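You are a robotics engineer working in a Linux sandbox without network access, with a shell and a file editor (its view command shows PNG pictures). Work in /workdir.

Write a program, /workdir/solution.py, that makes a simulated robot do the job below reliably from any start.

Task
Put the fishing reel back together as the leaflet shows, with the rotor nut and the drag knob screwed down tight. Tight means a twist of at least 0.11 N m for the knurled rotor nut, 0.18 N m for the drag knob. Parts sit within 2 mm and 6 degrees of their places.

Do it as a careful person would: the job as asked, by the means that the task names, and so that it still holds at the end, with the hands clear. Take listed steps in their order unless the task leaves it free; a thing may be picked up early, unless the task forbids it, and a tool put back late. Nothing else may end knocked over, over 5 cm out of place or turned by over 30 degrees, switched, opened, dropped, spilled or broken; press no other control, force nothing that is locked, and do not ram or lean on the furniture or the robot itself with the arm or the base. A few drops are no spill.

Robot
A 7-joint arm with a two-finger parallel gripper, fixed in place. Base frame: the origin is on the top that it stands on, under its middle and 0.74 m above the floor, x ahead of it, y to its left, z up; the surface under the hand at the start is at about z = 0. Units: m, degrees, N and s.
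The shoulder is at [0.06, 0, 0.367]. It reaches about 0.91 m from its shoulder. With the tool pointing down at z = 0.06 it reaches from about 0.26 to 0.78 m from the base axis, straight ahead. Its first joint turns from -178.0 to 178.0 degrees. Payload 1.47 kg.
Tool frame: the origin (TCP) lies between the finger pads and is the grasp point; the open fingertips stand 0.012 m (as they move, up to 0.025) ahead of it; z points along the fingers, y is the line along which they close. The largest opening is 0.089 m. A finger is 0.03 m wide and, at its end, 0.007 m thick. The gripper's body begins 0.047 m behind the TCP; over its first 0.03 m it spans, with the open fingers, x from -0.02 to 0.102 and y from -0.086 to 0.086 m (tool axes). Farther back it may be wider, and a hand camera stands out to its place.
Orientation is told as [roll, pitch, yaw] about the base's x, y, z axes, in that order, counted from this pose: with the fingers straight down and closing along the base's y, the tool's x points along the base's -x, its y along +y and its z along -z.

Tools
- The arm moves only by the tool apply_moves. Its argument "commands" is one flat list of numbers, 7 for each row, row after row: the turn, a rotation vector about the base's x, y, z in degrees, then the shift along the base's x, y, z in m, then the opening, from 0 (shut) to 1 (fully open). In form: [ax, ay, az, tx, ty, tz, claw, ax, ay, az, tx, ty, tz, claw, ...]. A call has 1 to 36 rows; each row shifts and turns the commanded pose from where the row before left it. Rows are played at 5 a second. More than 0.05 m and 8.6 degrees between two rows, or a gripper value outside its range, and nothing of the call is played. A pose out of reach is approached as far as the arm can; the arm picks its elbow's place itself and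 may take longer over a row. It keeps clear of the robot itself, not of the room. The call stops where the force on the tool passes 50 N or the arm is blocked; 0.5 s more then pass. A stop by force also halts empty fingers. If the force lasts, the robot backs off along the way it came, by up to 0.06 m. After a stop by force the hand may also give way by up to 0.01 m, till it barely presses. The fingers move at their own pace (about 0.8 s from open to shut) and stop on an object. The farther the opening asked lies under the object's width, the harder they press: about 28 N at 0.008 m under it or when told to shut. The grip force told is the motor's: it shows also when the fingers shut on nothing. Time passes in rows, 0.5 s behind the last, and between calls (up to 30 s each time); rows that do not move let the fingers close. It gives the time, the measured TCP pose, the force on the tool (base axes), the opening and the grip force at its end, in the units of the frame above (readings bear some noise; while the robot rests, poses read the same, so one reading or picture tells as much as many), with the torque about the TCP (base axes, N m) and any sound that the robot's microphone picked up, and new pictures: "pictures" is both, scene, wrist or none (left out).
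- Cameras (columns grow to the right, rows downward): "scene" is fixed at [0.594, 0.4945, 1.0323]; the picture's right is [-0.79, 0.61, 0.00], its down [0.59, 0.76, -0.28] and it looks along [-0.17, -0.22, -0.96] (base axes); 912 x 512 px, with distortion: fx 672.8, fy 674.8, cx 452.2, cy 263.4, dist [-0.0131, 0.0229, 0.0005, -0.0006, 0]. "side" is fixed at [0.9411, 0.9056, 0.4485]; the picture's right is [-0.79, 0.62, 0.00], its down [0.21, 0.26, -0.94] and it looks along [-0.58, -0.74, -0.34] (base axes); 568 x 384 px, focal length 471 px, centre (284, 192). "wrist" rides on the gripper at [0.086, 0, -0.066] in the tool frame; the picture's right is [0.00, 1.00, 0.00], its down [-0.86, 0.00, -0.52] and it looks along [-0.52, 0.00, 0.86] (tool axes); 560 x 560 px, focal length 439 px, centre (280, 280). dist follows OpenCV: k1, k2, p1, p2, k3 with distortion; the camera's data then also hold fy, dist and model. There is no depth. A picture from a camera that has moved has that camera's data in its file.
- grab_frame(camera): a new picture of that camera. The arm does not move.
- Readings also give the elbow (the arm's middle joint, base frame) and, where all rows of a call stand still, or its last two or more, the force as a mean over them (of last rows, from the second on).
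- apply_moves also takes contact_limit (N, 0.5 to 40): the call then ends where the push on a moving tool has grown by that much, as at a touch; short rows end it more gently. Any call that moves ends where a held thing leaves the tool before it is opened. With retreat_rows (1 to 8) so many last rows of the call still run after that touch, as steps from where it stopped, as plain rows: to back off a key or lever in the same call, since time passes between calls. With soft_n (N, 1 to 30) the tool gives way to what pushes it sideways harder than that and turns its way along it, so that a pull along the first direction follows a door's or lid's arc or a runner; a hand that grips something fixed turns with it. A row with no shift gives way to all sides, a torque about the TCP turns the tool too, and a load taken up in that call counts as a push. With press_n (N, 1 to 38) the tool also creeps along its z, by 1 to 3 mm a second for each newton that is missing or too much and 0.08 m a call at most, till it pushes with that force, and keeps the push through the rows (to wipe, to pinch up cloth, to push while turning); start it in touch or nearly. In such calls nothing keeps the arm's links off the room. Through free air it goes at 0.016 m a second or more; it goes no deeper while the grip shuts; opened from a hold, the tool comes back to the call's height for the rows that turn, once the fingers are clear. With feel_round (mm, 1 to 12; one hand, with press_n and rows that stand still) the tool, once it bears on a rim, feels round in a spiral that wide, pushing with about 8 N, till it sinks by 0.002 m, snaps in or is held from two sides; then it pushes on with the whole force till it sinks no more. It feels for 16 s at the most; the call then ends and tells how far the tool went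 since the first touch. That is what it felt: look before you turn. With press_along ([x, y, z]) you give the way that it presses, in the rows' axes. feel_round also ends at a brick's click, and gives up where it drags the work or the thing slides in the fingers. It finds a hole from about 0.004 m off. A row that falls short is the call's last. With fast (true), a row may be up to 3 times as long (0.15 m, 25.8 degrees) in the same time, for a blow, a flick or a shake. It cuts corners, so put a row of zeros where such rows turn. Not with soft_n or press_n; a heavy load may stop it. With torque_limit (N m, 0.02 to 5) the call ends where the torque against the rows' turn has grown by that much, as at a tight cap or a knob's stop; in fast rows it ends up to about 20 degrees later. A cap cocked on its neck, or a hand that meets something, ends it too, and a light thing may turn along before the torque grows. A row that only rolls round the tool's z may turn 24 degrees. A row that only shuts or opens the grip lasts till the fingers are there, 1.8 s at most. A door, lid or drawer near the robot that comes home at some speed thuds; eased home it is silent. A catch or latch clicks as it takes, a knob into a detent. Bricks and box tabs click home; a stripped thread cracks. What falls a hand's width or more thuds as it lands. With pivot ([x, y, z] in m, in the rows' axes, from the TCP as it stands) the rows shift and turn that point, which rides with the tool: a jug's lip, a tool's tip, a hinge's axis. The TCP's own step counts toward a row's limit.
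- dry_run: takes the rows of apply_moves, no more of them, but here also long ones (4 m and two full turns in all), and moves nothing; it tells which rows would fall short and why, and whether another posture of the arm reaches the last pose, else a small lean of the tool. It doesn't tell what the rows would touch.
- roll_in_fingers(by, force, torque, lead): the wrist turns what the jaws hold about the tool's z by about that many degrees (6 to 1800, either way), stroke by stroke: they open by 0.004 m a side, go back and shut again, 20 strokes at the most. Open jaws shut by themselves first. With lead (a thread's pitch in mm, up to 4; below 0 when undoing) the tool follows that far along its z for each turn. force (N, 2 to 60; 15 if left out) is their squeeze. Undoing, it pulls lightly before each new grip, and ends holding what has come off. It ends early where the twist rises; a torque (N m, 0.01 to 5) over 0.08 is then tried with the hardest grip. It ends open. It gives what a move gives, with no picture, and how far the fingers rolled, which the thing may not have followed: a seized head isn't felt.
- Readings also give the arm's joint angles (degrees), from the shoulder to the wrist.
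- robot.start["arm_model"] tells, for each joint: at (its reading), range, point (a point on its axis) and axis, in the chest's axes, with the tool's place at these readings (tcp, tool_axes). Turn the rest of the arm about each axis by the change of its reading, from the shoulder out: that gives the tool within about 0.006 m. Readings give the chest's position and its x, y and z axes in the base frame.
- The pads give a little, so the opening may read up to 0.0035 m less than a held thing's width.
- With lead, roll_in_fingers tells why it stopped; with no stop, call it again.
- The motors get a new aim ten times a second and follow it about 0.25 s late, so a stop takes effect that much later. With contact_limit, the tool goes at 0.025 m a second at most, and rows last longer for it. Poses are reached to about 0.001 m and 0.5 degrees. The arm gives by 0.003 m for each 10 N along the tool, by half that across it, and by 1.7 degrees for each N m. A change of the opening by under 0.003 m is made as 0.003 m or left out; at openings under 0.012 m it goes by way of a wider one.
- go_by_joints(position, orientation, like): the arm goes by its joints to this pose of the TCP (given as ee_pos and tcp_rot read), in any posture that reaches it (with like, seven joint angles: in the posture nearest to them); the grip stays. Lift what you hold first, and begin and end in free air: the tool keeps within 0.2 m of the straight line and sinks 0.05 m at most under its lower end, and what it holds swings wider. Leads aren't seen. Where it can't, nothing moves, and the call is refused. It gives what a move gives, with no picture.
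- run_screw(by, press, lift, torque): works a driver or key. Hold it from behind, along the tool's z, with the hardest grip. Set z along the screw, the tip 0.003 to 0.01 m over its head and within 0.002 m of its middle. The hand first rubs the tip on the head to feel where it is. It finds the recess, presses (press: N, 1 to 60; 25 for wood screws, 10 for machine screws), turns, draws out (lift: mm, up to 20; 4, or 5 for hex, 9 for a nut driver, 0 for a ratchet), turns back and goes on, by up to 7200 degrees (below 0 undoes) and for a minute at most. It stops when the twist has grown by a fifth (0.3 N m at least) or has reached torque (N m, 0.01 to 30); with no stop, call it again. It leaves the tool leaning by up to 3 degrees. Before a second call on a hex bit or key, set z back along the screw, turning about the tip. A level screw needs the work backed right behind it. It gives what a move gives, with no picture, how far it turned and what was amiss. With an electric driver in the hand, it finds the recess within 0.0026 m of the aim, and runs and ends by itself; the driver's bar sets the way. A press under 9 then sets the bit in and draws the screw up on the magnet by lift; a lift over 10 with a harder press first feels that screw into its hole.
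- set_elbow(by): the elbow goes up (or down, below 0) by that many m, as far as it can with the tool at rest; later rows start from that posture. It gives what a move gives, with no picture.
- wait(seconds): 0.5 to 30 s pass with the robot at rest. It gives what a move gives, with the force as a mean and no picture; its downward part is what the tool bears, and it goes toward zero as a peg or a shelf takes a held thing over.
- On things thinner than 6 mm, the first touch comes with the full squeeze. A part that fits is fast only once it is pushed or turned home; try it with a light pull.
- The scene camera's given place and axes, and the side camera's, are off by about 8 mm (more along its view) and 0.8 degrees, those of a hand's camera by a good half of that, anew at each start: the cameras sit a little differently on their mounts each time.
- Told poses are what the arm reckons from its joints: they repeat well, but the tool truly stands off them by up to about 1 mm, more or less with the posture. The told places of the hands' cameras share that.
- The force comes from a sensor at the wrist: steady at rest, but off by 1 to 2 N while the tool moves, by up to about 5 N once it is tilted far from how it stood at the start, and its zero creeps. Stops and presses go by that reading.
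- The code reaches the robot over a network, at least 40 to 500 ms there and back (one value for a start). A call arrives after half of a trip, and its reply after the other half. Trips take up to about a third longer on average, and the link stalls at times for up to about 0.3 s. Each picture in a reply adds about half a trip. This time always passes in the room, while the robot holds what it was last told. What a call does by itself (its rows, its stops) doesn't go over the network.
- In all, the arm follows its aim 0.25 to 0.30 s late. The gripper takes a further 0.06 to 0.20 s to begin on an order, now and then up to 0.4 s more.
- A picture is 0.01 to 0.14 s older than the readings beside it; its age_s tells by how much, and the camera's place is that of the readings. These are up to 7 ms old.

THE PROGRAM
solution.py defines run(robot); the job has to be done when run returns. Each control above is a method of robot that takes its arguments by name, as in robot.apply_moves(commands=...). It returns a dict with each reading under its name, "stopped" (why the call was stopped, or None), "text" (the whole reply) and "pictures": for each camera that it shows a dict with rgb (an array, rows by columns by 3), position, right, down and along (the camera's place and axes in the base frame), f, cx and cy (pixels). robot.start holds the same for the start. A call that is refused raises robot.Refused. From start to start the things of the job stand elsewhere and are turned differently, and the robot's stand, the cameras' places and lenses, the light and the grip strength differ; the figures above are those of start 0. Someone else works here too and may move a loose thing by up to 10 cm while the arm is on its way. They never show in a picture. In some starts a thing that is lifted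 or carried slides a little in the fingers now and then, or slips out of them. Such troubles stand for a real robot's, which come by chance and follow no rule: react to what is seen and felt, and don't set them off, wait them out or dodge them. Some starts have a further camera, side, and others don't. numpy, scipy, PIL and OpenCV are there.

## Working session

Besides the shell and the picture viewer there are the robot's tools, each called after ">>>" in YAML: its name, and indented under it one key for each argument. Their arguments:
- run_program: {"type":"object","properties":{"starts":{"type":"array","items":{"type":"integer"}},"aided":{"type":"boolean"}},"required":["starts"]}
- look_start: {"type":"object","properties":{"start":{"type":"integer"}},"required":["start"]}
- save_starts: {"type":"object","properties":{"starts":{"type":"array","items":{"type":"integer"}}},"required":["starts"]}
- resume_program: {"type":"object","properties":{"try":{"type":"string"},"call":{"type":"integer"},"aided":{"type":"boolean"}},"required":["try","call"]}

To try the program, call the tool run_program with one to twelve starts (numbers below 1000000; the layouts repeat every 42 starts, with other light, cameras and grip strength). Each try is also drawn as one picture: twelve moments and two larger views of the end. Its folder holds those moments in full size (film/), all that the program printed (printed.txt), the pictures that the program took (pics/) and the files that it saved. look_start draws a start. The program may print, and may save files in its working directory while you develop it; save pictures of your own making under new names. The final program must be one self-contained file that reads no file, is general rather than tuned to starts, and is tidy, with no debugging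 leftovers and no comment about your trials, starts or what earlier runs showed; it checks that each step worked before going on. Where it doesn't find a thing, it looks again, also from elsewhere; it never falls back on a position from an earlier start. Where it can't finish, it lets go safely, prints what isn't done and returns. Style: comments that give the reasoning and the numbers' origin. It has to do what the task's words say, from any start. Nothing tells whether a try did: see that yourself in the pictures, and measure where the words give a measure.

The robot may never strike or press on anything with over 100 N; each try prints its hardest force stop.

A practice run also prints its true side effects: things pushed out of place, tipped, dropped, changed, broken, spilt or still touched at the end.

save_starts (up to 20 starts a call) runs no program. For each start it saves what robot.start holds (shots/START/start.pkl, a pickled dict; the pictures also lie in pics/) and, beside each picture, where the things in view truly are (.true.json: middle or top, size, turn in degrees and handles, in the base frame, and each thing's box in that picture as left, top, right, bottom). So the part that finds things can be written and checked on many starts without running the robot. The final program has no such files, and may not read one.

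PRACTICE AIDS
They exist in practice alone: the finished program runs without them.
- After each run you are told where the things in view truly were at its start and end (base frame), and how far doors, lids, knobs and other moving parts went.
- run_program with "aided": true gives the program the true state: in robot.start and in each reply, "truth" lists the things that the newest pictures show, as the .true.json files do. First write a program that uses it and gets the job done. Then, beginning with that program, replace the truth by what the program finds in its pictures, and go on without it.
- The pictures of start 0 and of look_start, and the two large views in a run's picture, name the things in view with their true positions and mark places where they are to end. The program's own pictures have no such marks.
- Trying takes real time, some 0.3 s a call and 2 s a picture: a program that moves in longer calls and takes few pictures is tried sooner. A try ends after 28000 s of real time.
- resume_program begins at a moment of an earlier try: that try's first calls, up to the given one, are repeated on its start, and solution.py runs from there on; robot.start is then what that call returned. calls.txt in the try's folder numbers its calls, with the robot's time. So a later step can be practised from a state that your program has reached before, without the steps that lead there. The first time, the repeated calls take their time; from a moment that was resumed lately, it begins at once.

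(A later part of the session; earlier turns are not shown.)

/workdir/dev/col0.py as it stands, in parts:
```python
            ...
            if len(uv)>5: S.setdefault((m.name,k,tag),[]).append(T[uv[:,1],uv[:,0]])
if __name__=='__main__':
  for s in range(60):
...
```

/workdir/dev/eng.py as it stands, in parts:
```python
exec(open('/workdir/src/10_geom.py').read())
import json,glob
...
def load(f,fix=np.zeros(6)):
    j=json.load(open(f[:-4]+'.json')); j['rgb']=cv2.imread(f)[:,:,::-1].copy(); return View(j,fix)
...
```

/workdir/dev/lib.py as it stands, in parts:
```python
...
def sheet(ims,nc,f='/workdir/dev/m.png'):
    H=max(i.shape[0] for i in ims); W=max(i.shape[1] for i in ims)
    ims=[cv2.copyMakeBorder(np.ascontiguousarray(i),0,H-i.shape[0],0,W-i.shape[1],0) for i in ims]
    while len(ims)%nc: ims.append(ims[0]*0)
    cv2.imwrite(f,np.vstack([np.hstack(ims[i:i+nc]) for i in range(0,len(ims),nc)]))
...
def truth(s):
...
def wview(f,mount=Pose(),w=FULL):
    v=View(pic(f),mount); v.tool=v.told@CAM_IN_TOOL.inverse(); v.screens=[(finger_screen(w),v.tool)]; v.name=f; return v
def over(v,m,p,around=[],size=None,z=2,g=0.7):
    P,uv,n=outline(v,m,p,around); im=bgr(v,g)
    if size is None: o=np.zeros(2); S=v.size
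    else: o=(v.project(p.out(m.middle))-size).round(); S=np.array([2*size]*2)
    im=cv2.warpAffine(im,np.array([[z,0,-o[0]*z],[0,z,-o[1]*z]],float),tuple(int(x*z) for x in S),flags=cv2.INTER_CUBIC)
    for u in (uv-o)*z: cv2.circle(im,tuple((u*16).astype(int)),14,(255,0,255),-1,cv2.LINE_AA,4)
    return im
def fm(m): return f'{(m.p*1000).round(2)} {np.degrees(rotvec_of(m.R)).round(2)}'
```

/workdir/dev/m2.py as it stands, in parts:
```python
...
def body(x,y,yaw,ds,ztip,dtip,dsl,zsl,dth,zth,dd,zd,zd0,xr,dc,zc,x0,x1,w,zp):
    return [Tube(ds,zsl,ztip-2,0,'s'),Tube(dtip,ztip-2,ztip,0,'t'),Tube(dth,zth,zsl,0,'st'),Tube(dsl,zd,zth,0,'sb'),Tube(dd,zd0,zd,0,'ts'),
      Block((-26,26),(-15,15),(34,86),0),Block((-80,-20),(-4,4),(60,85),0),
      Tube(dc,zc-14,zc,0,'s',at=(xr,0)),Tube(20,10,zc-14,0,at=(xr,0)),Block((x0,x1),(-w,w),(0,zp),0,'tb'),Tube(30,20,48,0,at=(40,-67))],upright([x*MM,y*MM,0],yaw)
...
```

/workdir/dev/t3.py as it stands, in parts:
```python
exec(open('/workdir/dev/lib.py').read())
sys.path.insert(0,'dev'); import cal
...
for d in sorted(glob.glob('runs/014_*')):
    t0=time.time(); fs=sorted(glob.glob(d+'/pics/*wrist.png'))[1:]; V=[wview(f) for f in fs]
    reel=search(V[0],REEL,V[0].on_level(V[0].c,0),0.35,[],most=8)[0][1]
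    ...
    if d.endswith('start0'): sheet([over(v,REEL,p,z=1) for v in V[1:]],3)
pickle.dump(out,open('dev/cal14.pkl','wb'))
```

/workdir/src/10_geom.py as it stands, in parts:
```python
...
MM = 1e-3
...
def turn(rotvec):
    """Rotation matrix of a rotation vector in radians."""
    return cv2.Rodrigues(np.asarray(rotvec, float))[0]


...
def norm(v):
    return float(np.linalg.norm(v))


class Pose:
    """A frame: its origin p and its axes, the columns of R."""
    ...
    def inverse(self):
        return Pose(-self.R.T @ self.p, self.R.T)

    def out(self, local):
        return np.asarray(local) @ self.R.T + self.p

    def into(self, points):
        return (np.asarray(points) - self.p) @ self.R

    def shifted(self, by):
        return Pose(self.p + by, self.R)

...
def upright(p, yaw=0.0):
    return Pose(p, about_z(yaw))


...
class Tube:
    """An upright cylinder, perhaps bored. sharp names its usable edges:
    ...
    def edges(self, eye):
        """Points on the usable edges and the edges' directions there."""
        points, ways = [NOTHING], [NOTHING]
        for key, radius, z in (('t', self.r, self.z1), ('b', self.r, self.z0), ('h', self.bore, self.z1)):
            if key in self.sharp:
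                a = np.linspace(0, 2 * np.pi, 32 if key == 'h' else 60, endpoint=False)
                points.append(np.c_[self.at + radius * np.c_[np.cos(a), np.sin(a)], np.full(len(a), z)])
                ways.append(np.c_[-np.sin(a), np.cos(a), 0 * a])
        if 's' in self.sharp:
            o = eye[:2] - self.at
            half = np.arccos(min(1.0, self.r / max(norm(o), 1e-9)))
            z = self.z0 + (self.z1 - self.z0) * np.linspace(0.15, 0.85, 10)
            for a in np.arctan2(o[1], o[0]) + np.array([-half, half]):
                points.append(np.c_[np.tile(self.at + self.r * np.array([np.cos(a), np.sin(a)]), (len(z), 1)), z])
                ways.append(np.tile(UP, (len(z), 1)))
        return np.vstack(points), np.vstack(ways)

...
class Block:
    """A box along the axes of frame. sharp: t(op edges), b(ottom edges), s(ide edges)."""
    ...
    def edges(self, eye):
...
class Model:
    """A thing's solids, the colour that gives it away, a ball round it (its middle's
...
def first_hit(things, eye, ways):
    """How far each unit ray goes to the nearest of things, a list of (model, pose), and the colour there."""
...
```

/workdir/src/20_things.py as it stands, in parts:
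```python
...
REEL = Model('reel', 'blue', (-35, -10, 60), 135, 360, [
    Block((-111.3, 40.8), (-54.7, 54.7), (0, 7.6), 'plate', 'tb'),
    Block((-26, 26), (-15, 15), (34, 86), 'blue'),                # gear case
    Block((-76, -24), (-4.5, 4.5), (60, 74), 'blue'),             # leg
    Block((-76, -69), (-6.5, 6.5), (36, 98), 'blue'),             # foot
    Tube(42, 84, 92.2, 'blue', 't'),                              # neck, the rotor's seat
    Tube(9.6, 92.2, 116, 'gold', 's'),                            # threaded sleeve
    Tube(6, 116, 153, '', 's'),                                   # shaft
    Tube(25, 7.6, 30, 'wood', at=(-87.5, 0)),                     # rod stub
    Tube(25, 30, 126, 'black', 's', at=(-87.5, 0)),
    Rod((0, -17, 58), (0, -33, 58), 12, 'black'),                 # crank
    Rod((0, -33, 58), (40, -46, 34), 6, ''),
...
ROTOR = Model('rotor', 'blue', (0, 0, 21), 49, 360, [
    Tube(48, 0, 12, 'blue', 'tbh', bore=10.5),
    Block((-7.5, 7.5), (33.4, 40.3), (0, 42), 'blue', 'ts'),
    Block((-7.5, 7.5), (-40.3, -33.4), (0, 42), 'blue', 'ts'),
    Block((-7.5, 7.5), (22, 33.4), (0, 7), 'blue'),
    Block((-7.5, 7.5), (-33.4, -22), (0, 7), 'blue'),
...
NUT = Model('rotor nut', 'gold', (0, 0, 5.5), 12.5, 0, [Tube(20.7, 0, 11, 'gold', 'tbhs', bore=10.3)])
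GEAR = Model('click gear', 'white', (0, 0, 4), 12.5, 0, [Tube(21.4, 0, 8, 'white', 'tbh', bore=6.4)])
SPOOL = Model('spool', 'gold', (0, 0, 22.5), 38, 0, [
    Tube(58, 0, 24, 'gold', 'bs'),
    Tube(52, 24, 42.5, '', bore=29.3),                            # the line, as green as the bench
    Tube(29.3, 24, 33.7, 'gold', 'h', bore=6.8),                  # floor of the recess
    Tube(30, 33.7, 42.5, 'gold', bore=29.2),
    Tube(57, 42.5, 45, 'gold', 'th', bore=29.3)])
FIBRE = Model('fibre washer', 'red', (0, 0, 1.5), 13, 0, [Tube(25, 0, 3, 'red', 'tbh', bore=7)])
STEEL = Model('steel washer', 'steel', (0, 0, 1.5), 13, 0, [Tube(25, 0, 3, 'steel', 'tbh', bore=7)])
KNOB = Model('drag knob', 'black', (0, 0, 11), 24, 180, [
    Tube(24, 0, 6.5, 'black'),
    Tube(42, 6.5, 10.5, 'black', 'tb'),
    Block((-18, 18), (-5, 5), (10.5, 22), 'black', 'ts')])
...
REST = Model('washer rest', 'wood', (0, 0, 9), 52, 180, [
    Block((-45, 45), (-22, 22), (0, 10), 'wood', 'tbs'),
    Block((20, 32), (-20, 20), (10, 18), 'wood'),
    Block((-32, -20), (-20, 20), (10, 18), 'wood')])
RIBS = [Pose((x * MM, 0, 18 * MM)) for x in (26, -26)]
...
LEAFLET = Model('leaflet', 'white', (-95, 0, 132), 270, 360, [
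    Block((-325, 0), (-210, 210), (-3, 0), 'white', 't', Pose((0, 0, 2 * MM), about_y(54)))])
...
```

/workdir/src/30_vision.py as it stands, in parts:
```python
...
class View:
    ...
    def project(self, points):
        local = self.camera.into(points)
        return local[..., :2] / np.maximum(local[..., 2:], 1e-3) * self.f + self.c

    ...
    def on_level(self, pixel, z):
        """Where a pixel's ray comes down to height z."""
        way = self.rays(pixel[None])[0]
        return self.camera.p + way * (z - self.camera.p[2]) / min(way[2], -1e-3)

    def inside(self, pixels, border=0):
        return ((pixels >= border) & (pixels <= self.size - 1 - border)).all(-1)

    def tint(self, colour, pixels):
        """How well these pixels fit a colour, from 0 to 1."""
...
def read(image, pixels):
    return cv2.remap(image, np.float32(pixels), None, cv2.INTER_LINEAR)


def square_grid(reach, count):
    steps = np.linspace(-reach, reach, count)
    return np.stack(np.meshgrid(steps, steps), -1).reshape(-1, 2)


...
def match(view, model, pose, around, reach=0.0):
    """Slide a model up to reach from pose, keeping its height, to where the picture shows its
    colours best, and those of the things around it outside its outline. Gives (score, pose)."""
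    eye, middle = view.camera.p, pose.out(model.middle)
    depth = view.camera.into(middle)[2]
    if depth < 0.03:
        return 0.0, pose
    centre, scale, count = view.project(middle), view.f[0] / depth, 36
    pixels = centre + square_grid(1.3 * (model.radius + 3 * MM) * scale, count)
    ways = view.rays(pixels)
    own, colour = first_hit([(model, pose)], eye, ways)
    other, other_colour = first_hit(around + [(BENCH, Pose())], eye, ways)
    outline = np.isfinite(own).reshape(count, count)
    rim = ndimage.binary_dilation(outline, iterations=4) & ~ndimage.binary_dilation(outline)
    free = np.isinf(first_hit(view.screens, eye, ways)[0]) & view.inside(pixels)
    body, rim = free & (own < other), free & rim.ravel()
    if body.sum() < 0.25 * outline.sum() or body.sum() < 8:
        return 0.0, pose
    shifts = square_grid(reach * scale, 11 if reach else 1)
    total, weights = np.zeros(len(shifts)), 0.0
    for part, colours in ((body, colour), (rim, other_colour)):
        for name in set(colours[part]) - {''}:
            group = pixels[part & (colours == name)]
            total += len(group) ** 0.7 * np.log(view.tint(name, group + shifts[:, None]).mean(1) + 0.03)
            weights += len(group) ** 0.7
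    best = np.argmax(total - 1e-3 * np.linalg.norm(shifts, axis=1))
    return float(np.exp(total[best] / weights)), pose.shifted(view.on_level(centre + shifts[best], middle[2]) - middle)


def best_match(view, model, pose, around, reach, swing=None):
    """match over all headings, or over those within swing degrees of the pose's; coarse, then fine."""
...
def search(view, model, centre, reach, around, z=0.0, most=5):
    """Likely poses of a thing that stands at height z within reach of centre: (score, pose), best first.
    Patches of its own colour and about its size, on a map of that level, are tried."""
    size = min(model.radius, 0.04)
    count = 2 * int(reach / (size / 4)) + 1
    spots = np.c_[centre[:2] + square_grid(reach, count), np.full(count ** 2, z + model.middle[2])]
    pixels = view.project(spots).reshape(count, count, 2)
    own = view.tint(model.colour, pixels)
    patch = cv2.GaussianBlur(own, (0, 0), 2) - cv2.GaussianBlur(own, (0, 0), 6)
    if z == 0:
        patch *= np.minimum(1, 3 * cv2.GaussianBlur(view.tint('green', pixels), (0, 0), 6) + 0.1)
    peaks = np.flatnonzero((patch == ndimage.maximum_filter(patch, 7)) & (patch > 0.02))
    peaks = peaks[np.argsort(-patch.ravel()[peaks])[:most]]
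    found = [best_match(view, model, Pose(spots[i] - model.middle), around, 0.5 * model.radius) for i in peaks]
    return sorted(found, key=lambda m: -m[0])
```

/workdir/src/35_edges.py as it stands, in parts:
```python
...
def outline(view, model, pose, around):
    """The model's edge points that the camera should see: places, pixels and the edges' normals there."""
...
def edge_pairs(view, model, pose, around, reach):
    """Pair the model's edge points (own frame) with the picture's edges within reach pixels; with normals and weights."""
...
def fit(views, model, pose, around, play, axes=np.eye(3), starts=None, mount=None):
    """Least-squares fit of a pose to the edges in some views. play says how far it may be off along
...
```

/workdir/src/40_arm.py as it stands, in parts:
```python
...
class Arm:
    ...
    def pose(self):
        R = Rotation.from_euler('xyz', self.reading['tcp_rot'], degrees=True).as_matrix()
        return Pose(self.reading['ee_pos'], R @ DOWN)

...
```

View /workdir/dev/m.png

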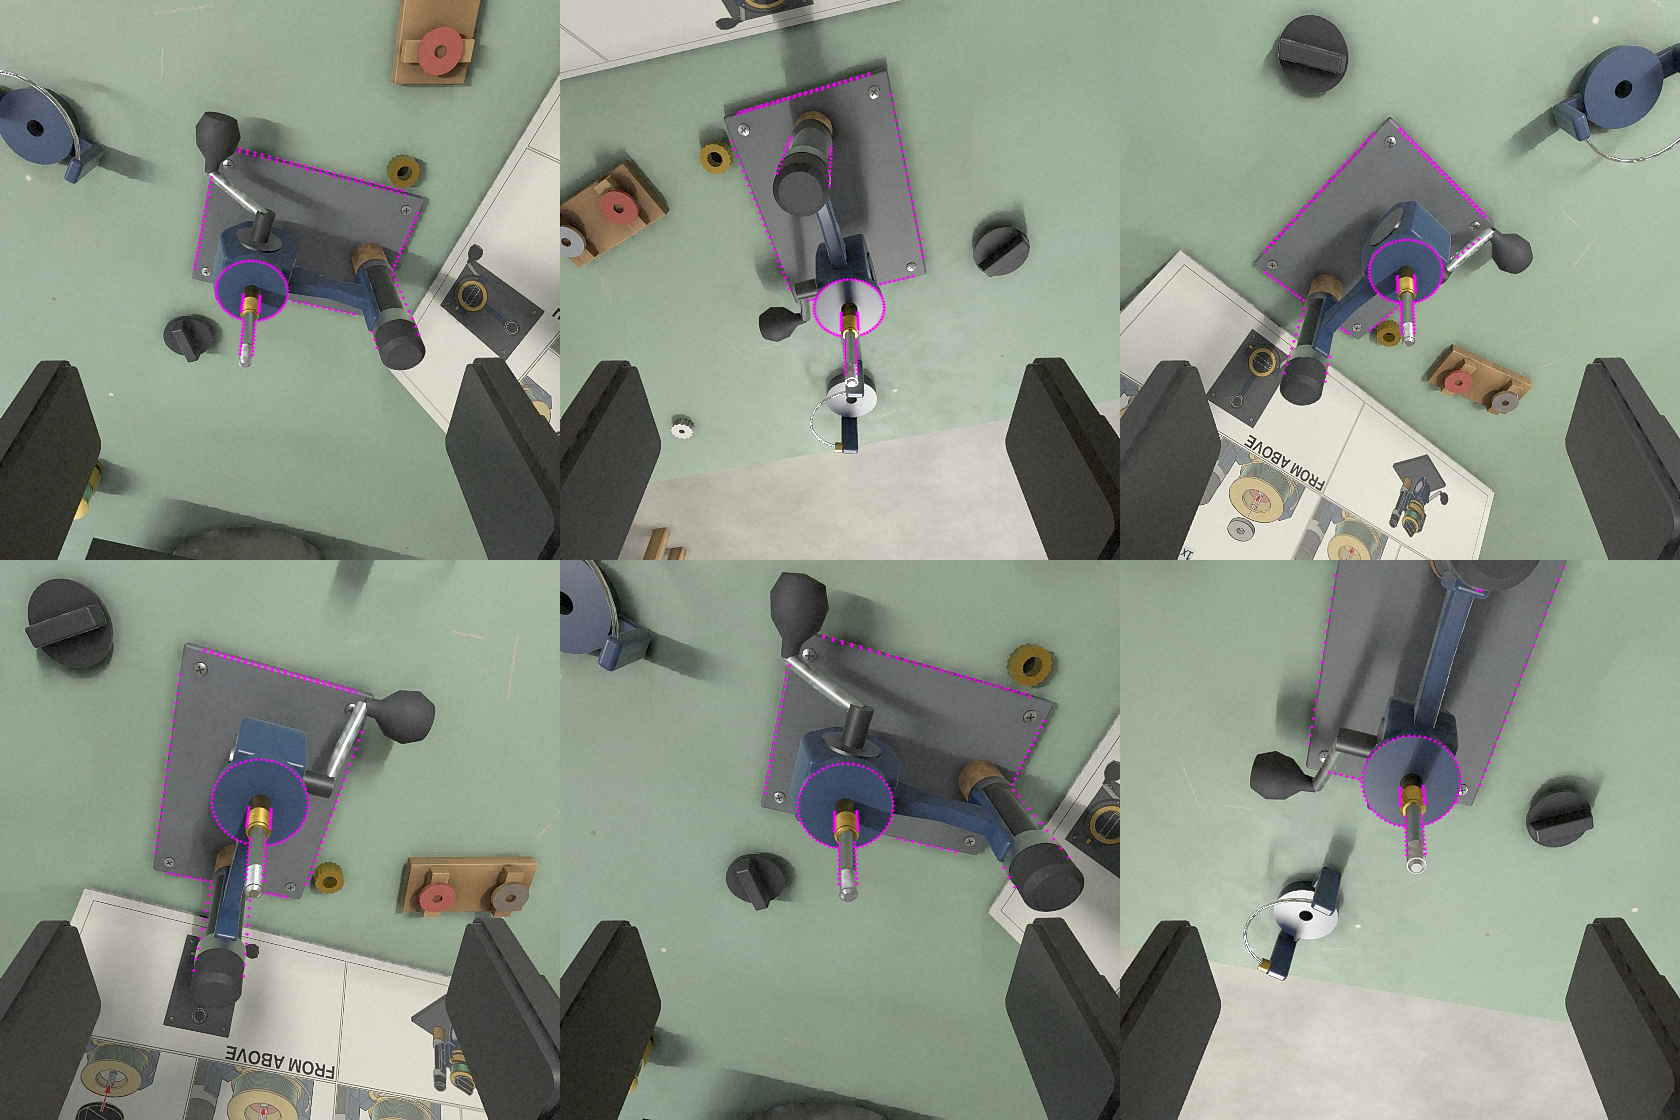

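```bash
cd /workdir; cat > dev/dims.py <<'E'
exec(open('/workdir/dev/lib.py').read())
from scipy.sparse import lil_matrix
def alledges(v,m,p):
    P,W=map(np.vstack,zip(*(s.edges(p.into(v.camera.p)) for s in m.solids))); return p.out(P)
def dims(build,x0,cases,play,free_mount,reaches=(3,2,1.5,1.5)):
    """cases: [views,pose,mount,around]"""
    names=list(x0); nd=len(names); x=np.r_[[x0[k] for k in names],np.zeros(12*len(cases))]; xi=x.copy()
    sg=np.r_[[2.]*nd,np.tile(np.r_[play,np.array([5,5,5,.6,.6,.6])*free_mount]+1e-4,len(cases))]
    def state(x,i):
        y=x[nd+12*i:nd+12*i+12]; V,p,mo,ar=cases[i]
        p=Pose(p.p+y[:3]*MM,turn(np.radians(y[3:6]))@p.R); mo=mo@Pose(y[6:9]*MM,turn(np.radians(y[9:])))
        for v in V: v.camera=v.told@mo
        return p,mo
    for reach in reaches:
        m=build(**dict(zip(names,x))); obs=[]
        for i,(V,_,_,ar) in enumerate(cases):
            p,_=state(x,i); o=[]
            for v in V:
                own,found,n,w=edge_pairs(v,m,p,ar,reach); A=p.into(alledges(v,m,p))
                if len(own): o.append((v,np.linalg.norm(own[:,None]-A[None],axis=2).argmin(1),found,n,w))
            obs.append(o)
        def res(x):
            m=build(**dict(zip(names,x))); r=[]
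            for i,o in enumerate(obs):
                p,_=state(x,i)
                r+=[((v.project(alledges(v,m,p)[k])-f)*n).sum(1)*w for v,k,f,n,w in o]
            return np.concatenate(r+[(x-xi)/sg*0.3])
        ns=[sum(len(k[1]) for k in o) for o in obs]; S=lil_matrix((sum(ns)+len(x),len(x)),dtype=int); S[:sum(ns),:nd]=1; a=0
        for i,n in enumerate(ns): S[a:a+n,nd+12*i:nd+12*i+12]=1; a+=n
        for j in range(len(x)): S[a+j,j]=1
        from scipy.optimize._numdiff import approx_derivative,group_columns
        G=group_columns(S)
        for it in range(3):
            r=res(x); J=approx_derivative(res,x,method='2-point',abs_step=1e-4,sparsity=(S,G)).toarray()
            w=1/(1+(r/(reach/4))**2); w[a:]=1; x=x-np.linalg.solve(J.T*w@J,J.T@(w*r))
    print({k:round(float(v),2) for k,v in zip(names,x)},'med',np.median(np.abs(r[:a][r[:a]!=0])).round(3))
    return build(**dict(zip(names,x))),[state(x,i) for i in range(len(cases))]
if __name__=='__main__':
    C=pickle.load(open('dev/cal14.pkl','rb')); cases=[]
    for d,(p,R,mp,mR) in C.items():
        cases.append([[wview(f) for f in sorted(glob.glob(d+'/pics/*wrist.png'))[1:]],Pose(p,R),Pose(mp,mR),[]])
    def build(x0,x1,y,zb,zt,nd,nz,sd,hd,tz,td,sx,cd,cz):
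        S=list(REEL.solids); S[0]=Block((x0,x1),(-y,y),(zb,zt),'plate','tb'); S[4]=Tube(nd,84,nz,'blue','t'); S[5]=Tube(sd,92.2,116,'gold','s'); S[6]=Tube(hd,116,153,'','s')
        S[8]=Tube(22,30,108,'black',at=(sx,0)); S+=[Tube(cd,108,cz,'black','s',at=(sx,0)),Tube(td,153,tz,'','t')]
        return Model('reel','blue',(-35,-10,60),135,360,S)
    m,st=dims(build,dict(x0=-111.3,x1=40.8,y=54.7,zb=0,zt=7.6,nd=42,nz=92.2,sd=9.6,hd=6,tz=155,td=4,sx=-87.5,cd=25,cz=122),cases,(5,5,.5,0,0,2),1)
    for (p,mo),c,d in zip(st,cases,C): print(d[9:],((p.p-c[1].p)*1000).round(2),fm(mo))
    ims=[]
    for i in (0,3,6):
        for v in cases[i][0][4:]:
            mm=Model('x','',(0,0,135),135,0,m.solids); ims.append(over(v,mm,st[i][0],size=60,z=4)[::-1,::-1])
    sheet(ims,3)
E
time python3 dev/dims.py
```

```text
{'x0': -111.15, 'x1': 40.71, 'y': 54.68, 'zb': -0.07, 'zt': 7.22, 'nd': 41.85, 'nz': 91.64, 'sd': 10.0, 'hd': 5.97, 'tz': 154.13, 'td': 3.4, 'sx': -87.89, 'cd': 24.78, 'cz': 121.98} med 0.298
start0 [0.02 0.03 1.4 ] [1.16 3.69 1.52] [-0.26  0.3   0.4 ]
start10 [ 0.02 -0.02 -0.73] [-3.88 -0.79 -3.2 ] [ 0.16 -0.18  0.21]
start11 [-0.03  0.04 -0.08] [-2.45 -2.12 -4.39] [-0.09 -0.56  0.06]
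start18 [-0.04 -0.04  0.34] [4.08 2.09 4.02] [-0.15 -0.24 -0.59]
start2 [ 0.06 -0.1   0.49] [-0.12  3.29 -5.7 ] [0.29 0.09 0.04]
start23 [0.01 0.05 0.59] [1.17 1.01 4.97] [-0.   -0.02  0.13]
start27 [-0.03 -0.03  0.73] [-2.38  1.43 -7.21] [ 0.05 -0.42 -0.69]
start38 [ 0.02 -0.02 -0.8 ] [0.02 0.81 8.51] [-0.2  -0.12  0.23]
start39 [-0.03 -0.01 -1.65] [-2.49  0.18 -1.52] [0.14 0.17 0.5 ]
start51 [ 0.04 -0.04 -0.57] [-3.31 -3.31  5.98] [0.35 0.15 0.43]
start8 [-0.03 -0.06  0.01] [ 4.62  0.67 -1.44] [ 0.   -0.28 -0.42]
start9 [ 0.05 -0.16  0.14] [-1.42  0.47 -5.95] [0.27 0.11 0.08]
real	0m18.715s
user	0m19.908s
sys	0m0.336s
```

View /workdir/dev/m.png

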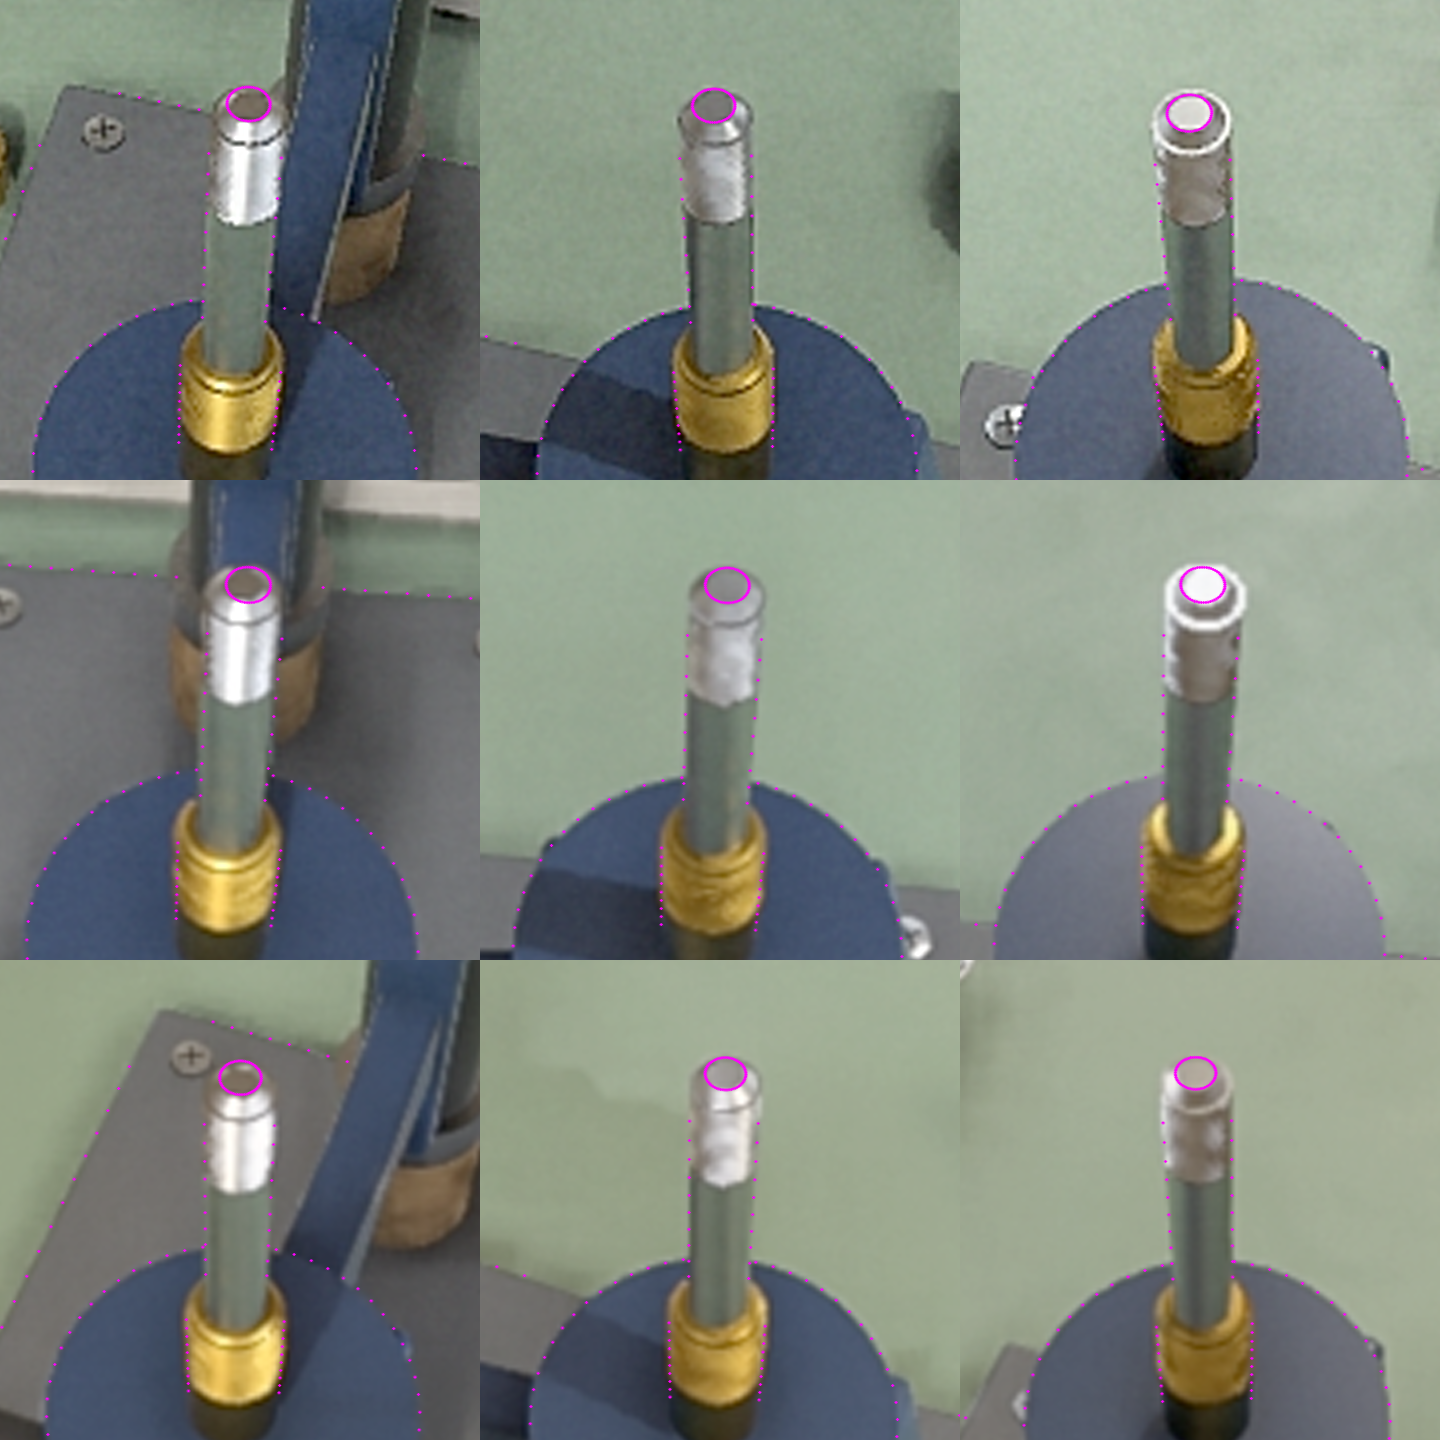

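```bash
cd /workdir; python3 - <<'E'
s=open('src/20_things.py').read()
s=s.replace("Block((-111.3, 40.8), (-54.7, 54.7), (0, 7.6), 'plate', 'tb')","Block((-111.2, 40.7), (-54.7, 54.7), (0, 7.3), 'plate', 'tb')")
s=s.replace("Tube(42, 84, 92.2, 'blue', 't'),                              #","Tube(41.9, 84, 91.7, 'blue', 't'),                            #")
s=s.replace("Tube(9.6, 92.2, 116, 'gold', 's'),                            #","Tube(10, 91.7, 116, 'gold', 's'),                             #")
s=s.replace("""    Tube(6, 116, 153, '', 's'),                                   # shaft
    Tube(25, 7.6, 30, 'wood', at=(-87.5, 0)),                     # rod stub
    Tube(25, 30, 126, 'black', 's', at=(-87.5, 0)),
""","""    Tube(6, 116, 152.5, '', 's'),                                 # shaft
    Tube(3.4, 152.5, 154.2, '', 't'),                             # the flat of its chamfered tip
    Tube(25, 7.3, 30, 'wood', at=(-87.8, 0)),                     # rod stub
    Tube(25, 30, 126, 'black', at=(-87.8, 0)),
""")
open('src/20_things.py','w').write(s)
s=open('src/10_geom.py').read()
s=s.replace("32 if key == 'h' else 60, endpoint=False)","int(np.clip(4 * radius / MM, 20, 64)), endpoint=False)")
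open('src/10_geom.py','w').write(s)
E
python3 dev/t3.py | cut -c1-150
cat > dev/t4.py <<'E'
exec(open('/workdir/dev/lib.py').read())
C=pickle.load(open('dev/cal14.pkl','rb'))
for d,(p,R,mp,mR) in C.items():
    s=int(d.split('start')[1]); T=truth(s); reel=Pose(p,R); V=[wview(f,Pose(mp,mR)) for f in sorted(glob.glob(d+'/pics/*wrist.png'))[1:5]]
    t0=time.time(); o=f'{s} '
    f=sorted([best_match(v,LEAFLET,reel@Pose((-0.19,0,0)),[(REEL,reel)],0.16,swing=30) for v in V[:1]],key=lambda m:-m[0]); sc,leaf=f[0]
    if LEAFLET in T: e=T[LEAFLET].inverse()@leaf; o+=f'leaf {sc:.2f} {(e.p*1000).round()[:2]} {e.yaw:.0f} '
    ar=[(REEL,reel),(LEAFLET,T.get(LEAFLET,leaf))]
    for m in (ROTOR,NUT,GEAR,SPOOL,KNOB,REST):
        f=[x for v in V for x in search(v,m,reel.p,0.5,ar,most=3)]
        good=[a for a,p in f if norm(p.p-T[m].p)<0.02]; bad=[(a,(reel.into(p.p)[:2]*1000).round()) for a,p in f if norm(p.p-T[m].p)>=0.02]; b=max(bad+[(0,0)],key=lambda x:x[0])
        o+=f' {m.name[-4:]} {max(good+[0]):.2f}({len(good)})/{b[0]:.2f}'+(f'{b[1]}' if b[0]>.6 else '')+('!' if max(good+[0])<=b[0] else '')
    print(o,f'{time.time()-t0:.1f}s',flush=True)
E
python3 dev/t4.py
```

```text
start0 [487.1  183.82  -0.  ] 99.03 0.96 [1.42 3.09 2.53] [-0.24  0.23  0.35] [0.95, 0.97, 0.94, 0.95, 0.96, 0.98] 2.0
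start10 [ 70.05 556.85  -0.02] 12.31 0.84 [-4.04 -0.46 -3.71] [ 0.15 -0.12  0.16] [0.81, 0.88, 0.91, 0.91, 0.83, 0.87] 2.0
start11 [493.09 164.88  -0.02] -50.52 0.82 [-2.28 -1.99 -4.16] [-0.08 -0.61 -0.  ] [0.77, 0.87, 0.91, 0.94, 0.83, 0.83] 2.0
start18 [450.5  -64.97   0.01] 76.59 0.9 [3.88 2.01 4.08] [-0.14 -0.19 -0.65] [0.9, 0.9, 0.9, 0.92, 0.87, 0.96] 2.0
start2 [484.17 204.47  -0.06] 125.38 0.91 [-0.01  3.07 -5.27] [0.29 0.06 0.06] [0.86, 0.97, 0.94, 0.9, 0.83, 0.97] 2.0
start23 [551.2  -29.41   0.06] -75.24 0.89 [1.19 0.65 5.25] [-0.03 -0.02  0.13] [0.93, 0.87, 0.91, 0.92, 0.69, 0.9] 1.8
start27 [ 368.85 -127.12   -0.07] 47.49 0.9 [-2.48  1.23 -6.77] [ 0.08 -0.4  -0.7 ] [0.93, 0.71, 0.82, 0.59, 0.81, 0.8] 2.0
start38 [497.87 115.83   0.08] 93.78 0.96 [-0.09  1.26  7.61] [-0.21 -0.09  0.21] [0.95, 0.93, 0.97, 0.96, 0.8, 0.97] 2.0
start39 [ 500.84 -164.97   -0.02] -88.37 0.95 [-2.58  0.81 -2.87] [0.09 0.2  0.49] [0.94, 0.97, 0.95, 0.99, 0.95, 0.94] 2.0
start51 [417.53 164.     0.04] 104.29 0.85 [-3.31 -3.02  5.03] [0.33 0.15 0.36] [0.89, 0.84, 0.89, 0.77, 0.87, 0.89] 2.0
start8 [ 455.27 -183.18   -0.03] 51.79 0.94 [ 4.73  0.68 -1.75] [-0.01 -0.31 -0.43] [0.92, 0.98, 0.91, 0.95, 0.88, 0.95] 2.0
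start9 [417.73 164.32  -0.04] 104.25 0.83 [-1.06  0.61 -6.24] [0.3  0.02 0.13] [0.9, 0.85, 0.85, 0.8, 0.79, 0.94] 2.1
0 leaf 0.00 [-50.  57.] -26  otor 0.95(4)/0.72[-13.  -8.]  nut 0.86(4)/0.61[154. 356.] gear 0.93(2)/0.87[-219.  149.] pool 0.81(3)/0.46 knob 0.92(3)/0.81[-79.  13.] rest 0.81(4)/0.59 4.7s
10 leaf 0.00 [-46. -79.] -26  otor 0.90(2)/0.72[5. 9.]  nut 0.88(3)/0.57 gear 0.98(4)/0.80[-282.  356.] pool 0.87(4)/0.45 knob 0.88(3)/0.53 rest 0.78(2)/0.56 4.3s
11 leaf 0.00 [-37. -26.] -21  otor 1.00(4)/0.63[27.  3.]  nut 0.90(4)/0.62[175. -17.] gear 0.99(2)/0.70[243. 239.] pool 0.94(4)/0.49 knob 0.88(1)/0.54 rest 0.88(3)/0.55 4.5s
18 leaf 0.00 [-72.  71.] -31  otor 0.99(4)/0.73[-2.  9.]  nut 0.87(3)/0.63[  25. -193.] gear 0.93(2)/0.95[-142.   65.]! pool 0.89(3)/0.43 knob 0.86(2)/0.52 rest 0.79(1)/0.60 4.4s
2 leaf 0.00 [ -7. -65.] -42  otor 0.94(4)/0.71[-122.   -7.]  nut 0.87(3)/0.62[-40. 142.] gear 0.96(4)/0.86[-296. -238.] pool 0.87(4)/0.48 knob 0.78(1)/0.48 rest 0.81(1)/0.70[ -63. -278.] 4.3s
23  otor 0.95(3)/0.71[-26.   4.]  nut 0.87(3)/0.68[-47. 206.] gear 0.99(4)/0.84[-227.  -96.] pool 0.86(3)/0.41 knob 0.88(1)/0.70[ 34. -53.] rest 0.79(2)/0.61[-108.  -19.] 4.2s
27 leaf 0.00 [12. 25.] -24  otor 0.91(3)/0.71[ 71. 103.]  nut 0.91(3)/0.56 gear 0.96(3)/0.94[-207.  120.] pool 0.93(4)/0.43 knob 0.00(0)/0.69[ 30. -53.]! rest 0.79(1)/0.55 4.3s
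38  otor 0.93(2)/0.73[7. 7.]  nut 0.86(3)/0.66[ 71. 304.] gear 0.96(4)/0.84[-239. -116.] pool 0.84(3)/0.40 knob 0.88(3)/0.84[-67.  10.] rest 0.00(0)/0.65[ -18. -327.]! 4.1s
39 leaf 0.00 [  44. -134.] -29  otor 0.96(4)/0.63[-109.   16.]  nut 0.77(1)/0.63[-38. 253.] gear 0.94(3)/0.71[243. 225.] pool 0.83(3)/0.45 knob 0.90(3)/0.69[-96.  15.] rest 0.81(2)/0.46 4.1s
51  otor 0.90(2)/0.68[-68.  21.]  nut 0.88(4)/0.64[ 111. -169.] gear 0.97(4)/0.82[-161.   26.] pool 0.88(4)/0.44 knob 0.89(3)/0.85[-61.   9.] rest 0.79(1)/0.59 4.4s
8 leaf 0.00 [-8. 26.] -36  otor 0.94(2)/0.75[-5.  5.]  nut 0.85(2)/0.64[ 87. 316.] gear 0.95(2)/0.96[-188. -209.]! pool 0.73(2)/0.50 knob 0.90(3)/0.57 rest 0.80(1)/0.47 3.9s
9  otor 0.87(2)/0.69[ 4. 11.]  nut 0.86(4)/0.64[ 107. -168.] gear 0.94(4)/0.82[-162.   27.] pool 0.83(4)/0.54 knob 0.85(4)/0.00 rest 0.78(1)/0.81[  10. -285.]! 4.4s
```

```bash
cd /workdir; cut -c1-260 runs/011_start0/printed.txt | tail -22; tail -22 runs/011_start0/solution.py
```

```text
[([0.487, 0.184, 0.11], -23.0, 0, [0.104, 0.115])]
[([0.486, 0.192, 0.113], -171.0, 0, [0.092, 0.135]), ([0.487, 0.184, 0.11], -23.0, 0, [0.104, 0.115])]
[-0.2, 0.1, -146.1] [0.1, 0.3, -0.2] [-0.05, -0.01, 0.28] 0.0203 27.8 None []
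[-0.2, 0.1, -154.4] [-0.7, 0.4, 0.1] [-0.04, -0.05, 0.18] 0.0207 27.7 None []
[-0.2, 0.0, -162.3] [-2.3, 1.6, 0.3] [-0.02, -0.01, 0.15] 0.0207 27.7 None []
[-0.3, 0.0, -170.6] [0.4, 0.8, -0.1] [-0.02, -0.09, 0.0] 0.0203 27.7 None []
[-0.3, 0.0, -178.8] [0.0, 0.6, 0.0] [-0.07, 0.02, 0.01] 0.0195 28.0 None []
[([0.487, 0.184, 0.11], -23.0, 0, [0.104, 0.115])]
[([0.486, 0.192, 0.113], -171.0, 0, [0.092, 0.135]), ([0.487, 0.184, 0.11], -23.0, 0, [0.104, 0.115])]
time_s: 246.2
ee_pos: [0.487, 0.1838, 0.1311]
tcp_rot: [-0.3, 0.0, -178.8]
force: [0.0, 0.6, 0.0]
mean force: [-0.09, 0.62, 0.14]
torque: [-0.07, 0.02, 0.01]
gripper_width: 0.0195
gripper_force: 28.0
joint angles: [27.6, 18.5, -4.3, 129.8, 3.1, 31.7, 19.6]
elbow: [0.188, 0.0631, 0.6279]
joints allow a turn about the tool's z of: [190.0, -240.0]
chest position: [0.0, 0.0, 0.367]
chest axes: [[1.0, 0.0, 0.0], [0.0, 1.0, 0.0], [0.0, 0.0, 1.0]]
        sync(a); e=np.array(p)-a.p; er=Rot.from_matrix(R@a.R.T).as_rotvec(degrees=True)
        print('  err',(e*1000).round(1),er.round(2))
        a.go(p,R,hold=1,pics=pics if i==n-1 else None)
    sync(a); print('  err',((np.array(p)-a.p)*1000).round(1),Rot.from_matrix(R@a.R.T).as_rotvec(degrees=True).round(2))
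S=np.array([0.48735,0.18355,0])
def rel(a,d,n=1,hold=0,rot=(0,0,0),tag='rel',**kw):
    a.last=a.r.apply_moves(commands=[float(x) for x in list(np.array(rot)/n)+list(np.array(d)/n)+[a.g]]*n+[0,0,0,0,0,0,a.g]*hold,**kw); show(tag,a.last)
    d=np.array(d,float)
    if (a.last['stopped'] or 'press_n' in kw):
        a.p=np.array([a.p[0],a.p[1],a.last['ee_pos'][2]]); a.R=rot_of([0,0,a.last['tcp_rot'][2]]) if rot[2] else a.R
    else: a.p=a.p+d; a.R=Rot.from_rotvec(rot,degrees=True).as_matrix()@a.R
def tr(r,n): print([ (t['centre'],t['yaw'],t['tilt'],t['foot_top_z']) for t in r.get('truth',[]) if n in t['name']])
def run(robot):
    a = Arm(robot); k = Kin(robot.start); a.g=0.030/0.0889
    a.go(S+[0,0,0.1315],rot_of([0,0,a.last['tcp_rot'][2]]),hold=1)
    rel(a,[0,0,0],n=10,rot=[0,0,200])
    grip(a,0.012)
    for i in range(3): rel(a,[0,0,0],n=5)
    for i in range(20):
        r=robot.apply_moves(commands=[0,0,-8,0,0,0,a.g]+[0,0,0,0,0,0,a.g]*2,pictures='wrist' if i%5==4 else 'none'); print(r['tcp_rot'],r['force'],r['torque'],r['gripper_width'],r['gripper_force'],r['stopped'],[l for l in r['text'].split('\n') if 'sound' in l or 'hear' in l]); 
        if i%5==4: tr(r,'nut'); tr(r,'rotor')
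    print(r['text'])
```

```bash
cd /workdir; cut -c1-130 runs/011_start0/printed.txt | head -24; grep -i "torque\|twist\|tight" runs/010_start0/printed.txt | cut -c1-330 | head -8
```

```text
rel 211.3 [0.4874, 0.183, 0.1316] [-0.2, 0.0, -18.4] F [0.0, 0.6, 0.2] T [-0.09, -0.01, 0.01] w 0.0296 0.1  []
grip 213.2 [0.4875, 0.1837, 0.1317] [-0.2, 0.0, -18.6] F [0.8, 2.5, 0.1] T [-0.04, -0.02, 0.02] w 0.0207 23.0  ['mean force: [0.51
rel 215.0 [0.4875, 0.1837, 0.1317] [-0.2, 0.0, -18.6] F [1.0, 2.9, 0.2] T [-0.04, -0.02, 0.02] w 0.0207 23.2  ['mean force: [0.91,
rel 216.7 [0.4875, 0.1837, 0.1317] [-0.2, 0.0, -18.6] F [0.8, 3.0, 0.2] T [-0.07, -0.04, 0.03] w 0.0207 23.4  ['mean force: [0.9, 
rel 218.5 [0.4875, 0.1837, 0.1317] [-0.2, 0.0, -18.6] F [1.0, 3.0, 0.2] T [-0.05, -0.01, 0.02] w 0.0207 23.0  ['mean force: [0.92,
[-0.2, 0.1, -26.4] [-0.3, 1.5, 0.2] [-0.09, -0.06, 0.05] 0.0207 22.7 None []
[-0.1, 0.1, -34.6] [-0.2, 0.6, -0.2] [-0.06, -0.05, -0.05] 0.0199 27.6 None []
[-0.1, 0.2, -42.2] [0.0, 0.5, 0.3] [-0.06, 0.0, 0.15] 0.0191 27.9 None []
[-0.2, 0.2, -50.1] [-0.6, 0.7, 0.5] [-0.07, 0.02, 0.34] 0.0199 28.5 None []
[-0.2, 0.0, -58.2] [-0.6, 0.0, 0.4] [-0.09, -0.04, 0.19] 0.0207 27.9 None []
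[([0.487, 0.184, 0.11], -23.0, 0, [0.104, 0.115])]
[([0.486, 0.192, 0.113], -171.0, 0, [0.092, 0.135]), ([0.487, 0.184, 0.11], -23.0, 0, [0.104, 0.115])]
[-0.2, 0.1, -66.3] [-0.1, -0.2, -0.3] [-0.07, -0.03, 0.16] 0.0207 28.0 None []
[-0.3, 0.0, -74.4] [0.0, -0.3, 0.2] [-0.09, -0.03, 0.09] 0.0207 28.0 None []
[-0.3, 0.0, -82.6] [0.4, 0.7, 0.3] [-0.05, 0.01, 0.01] 0.0203 27.8 None []
[-0.2, 0.1, -90.2] [0.0, -0.2, 0.0] [-0.01, -0.03, 0.14] 0.0195 28.1 None []
[-0.1, 0.1, -98.2] [-0.3, -0.1, 0.0] [-0.04, -0.04, 0.27] 0.0203 28.7 None []
[([0.487, 0.184, 0.11], -23.0, 0, [0.104, 0.115])]
[([0.486, 0.192, 0.113], -171.0, 0, [0.092, 0.135]), ([0.487, 0.184, 0.11], -23.0, 0, [0.104, 0.115])]
[-0.1, 0.1, -106.0] [0.2, 0.2, -0.2] [0.02, -0.03, 0.24] 0.0207 28.1 None []
[-0.1, 0.1, -114.2] [0.3, 0.9, 0.0] [-0.04, -0.05, 0.13] 0.0207 28.2 None []
[-0.1, 0.2, -122.4] [-1.6, -0.7, 0.7] [-0.08, -0.01, 0.06] 0.0207 28.1 None []
[-0.2, 0.1, -130.5] [0.7, 2.2, 0.0] [-0.03, -0.06, -0.03] 0.0199 27.7 None []
[-0.2, 0.1, -138.1] [-0.1, 0.6, 0.1] [-0.11, -0.05, 0.31] 0.0195 27.9 None []
torque: [-0.05, -0.01, 0.01]
torque: [-0.02, -0.02, 0.01]
torque: [-0.07, -0.05, 0.01]
```

```bash
cd /workdir; python3 - <<'E'
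s=open('src/20_things.py').read()
s=s.replace("""    Block((20, 32), (-20, 20), (10, 18), 'wood'),
    Block((-32, -20), (-20, 20), (10, 18), 'wood')])""","""    Block((20, 32), (-20, 20), (10, 18), ''),
    Block((-32, -20), (-20, 20), (10, 18), '')])""")
s+='''

class Handling:
    """How a thing is held and where it belongs (mm). It is width across where it is gripped, and
    that face ends at the height top; the fingertips go down to depth over its underside, from
    slack farther apart a side. yaws are the tool's against the thing (None: any). Its underside
    ends at seat; it meets the reel at landing, and is on the shaft once it is under engaged."""

    def __init__(self, width, top, depth, slack, yaws=None, seat=0.0, landing=None, engaged=0.0):
        self.width, self.top, self.depth, self.slack = width * MM, top * MM, depth * MM, slack * MM
        self.yaws, self.seat, self.engaged = yaws, seat * MM, engaged * MM
        self.landing = self.seat if landing is None else landing * MM


HANDLING = {
    ROTOR: Handling(81.5, 42, 22, 3.7, (0, 180), seat=92, engaged=100),
    NUT: Handling(20.5, 11, 2, 5, seat=104, landing=110, engaged=116),
    GEAR: Handling(20.6, 8, 1.5, 5, seat=117, engaged=140),
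    SPOOL: Handling(58, 45, 19, 5, seat=102, engaged=122),
    FIBRE: Handling(25, 3, -0.5, 5, seat=136, engaged=151.5),
    STEEL: Handling(25, 3, -0.5, 5, seat=139, engaged=151.5),
    KNOB: Handling(10, 22, 12.5, 8, (0, 180), seat=142, landing=145, engaged=148),
    REST: Handling(44, 10, 2, 5, (0, 180))}

ORDER = [ROTOR, NUT, GEAR, SPOOL, FIBRE, STEEL, KNOB]       # steps 2 to 8 of the leaflet
TIGHT = {NUT: 0.11, KNOB: 0.18}                             # N m, as the task asks
TIP = 0.1545                                                # height of the shaft's end
PITCH = 1 * MM                                              # of both threads
'''
open('src/20_things.py','w').write(s)
s=open('src/30_vision.py').read()
s=s.replace("""    return float(np.exp(total[best] / weights)), pose.shifted(view.on_level(centre + shifts[best], middle[2]) - middle)
""","""    score = np.exp(total[best] / weights) * (body.sum() / outline.sum()) ** 0.25
    return float(score), pose.shifted(view.on_level(centre + shifts[best], middle[2]) - middle)
""")
s=s.replace("""    peaks = peaks[np.argsort(-patch.ravel()[peaks])[:most]]
""","""    if len(peaks):
        far = np.linalg.norm(spots[peaks] - view.camera.p, axis=1)
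        sights = (spots[peaks] - view.camera.p) / far[:, None]
        peaks = peaks[first_hit(around + view.screens, view.camera.p, sights)[0] > far - size / 2]
    peaks = peaks[np.argsort(-patch.ravel()[peaks])[:most]]
""")
s+='''

def find_leaflet(views, reel):
    """The leaflet stands behind the rod stub: try its lower and side edges on a grid of poses
    there, for white paper just inside them and none just outside."""
    frame = LEAFLET.solids[0].frame
    edges = [((0, y), (1, 0)) for y in np.linspace(-0.2, 0.2, 15)]
    edges += [((-x, 0.21 * side), (0, side)) for x in np.linspace(0.01, 0.3, 12) for side in (-1, 1)]
    at, outward = (np.c_[part, np.zeros(len(edges))] for part in zip(*edges))
    shifts = (square_grid(0.2, 67) - (0.3, 0))
    shifts = np.c_[shifts, np.zeros(len(shifts))][shifts[:, 0] > -0.32]
    best = (-1.0, None)
    for yaw in range(-27, 28, 2):
        turned = reel @ upright((0, 0, 0), yaw)
        inner, outer = ((turned @ frame).out(at + by * outward) + (shifts @ reel.R.T)[:, None] for by in (-0.007, 0.007))
        score = sum((view.tint('white', view.project(inner)) * view.inside(view.project(outer))
                     * (1 - view.tint('white', view.project(outer)))).mean(1) for view in views)
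        if score.max() > best[0]:
            best = (score.max(), Pose(reel.out(shifts[score.argmax()]), turned.R))
    return best[1]
'''
open('src/30_vision.py','w').write(s)
E
cat > dev/t5.py <<'E'
exec(open('/workdir/dev/lib.py').read())
C=pickle.load(open('dev/cal14.pkl','rb')); ims=[]
for d,(p,R,mp,mR) in C.items():
    s=int(d.split('start')[1]); T=truth(s); reel=Pose(p,R); V=[wview(f,Pose(mp,mR)) for f in sorted(glob.glob(d+'/pics/*wrist.png'))[1:5]]
    t0=time.time(); leaf=find_leaflet(V,reel); o=f'{s} {time.time()-t0:.1f}s '
    l2,sh,_=fit(V,LEAFLET,leaf,[(REEL,reel)],(8,8,0,0,0,2))
    if LEAFLET in T:
        for l in (leaf,l2): e=T[LEAFLET].inverse()@l; o+=f'leaf {(e.p*1000).round()[:2]} {e.yaw:.1f} '
    print(o,round(sh,2))
    if s in (0,10): ims+=[over(v,LEAFLET,l2,z=0.7) for v in V]
sheet(ims,4)
E
python3 dev/t5.py
```

```text
0 1.3s leaf [2. 5.] 1.0 leaf [-1.  5.] 0.1  0.73
10 1.3s leaf [2. 3.] -0.7 leaf [-0.  4.] -0.3  0.59
11 1.4s leaf [1. 4.] 0.5 leaf [-2. -1.] -0.3  0.65
18 1.4s leaf [-1. -5.] -0.4 leaf [-2. -7.] -0.6  0.69
2 1.3s leaf [-0.  0.] 1.4 leaf [-1. -3.] 0.0  0.87
23 1.3s  0.63
27 1.3s leaf [ 3. -2.] -0.5 leaf [1. 2.] -1.0  0.81
38 1.3s  0.88
39 1.3s leaf [-0. 10.] 1.6 leaf [-2. 10.] 0.5  0.9
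51 1.3s  0.6
8 1.3s leaf [ 1. -7.] -1.2 leaf [-1. -4.] 0.6  0.81
9 1.3s  0.52
```

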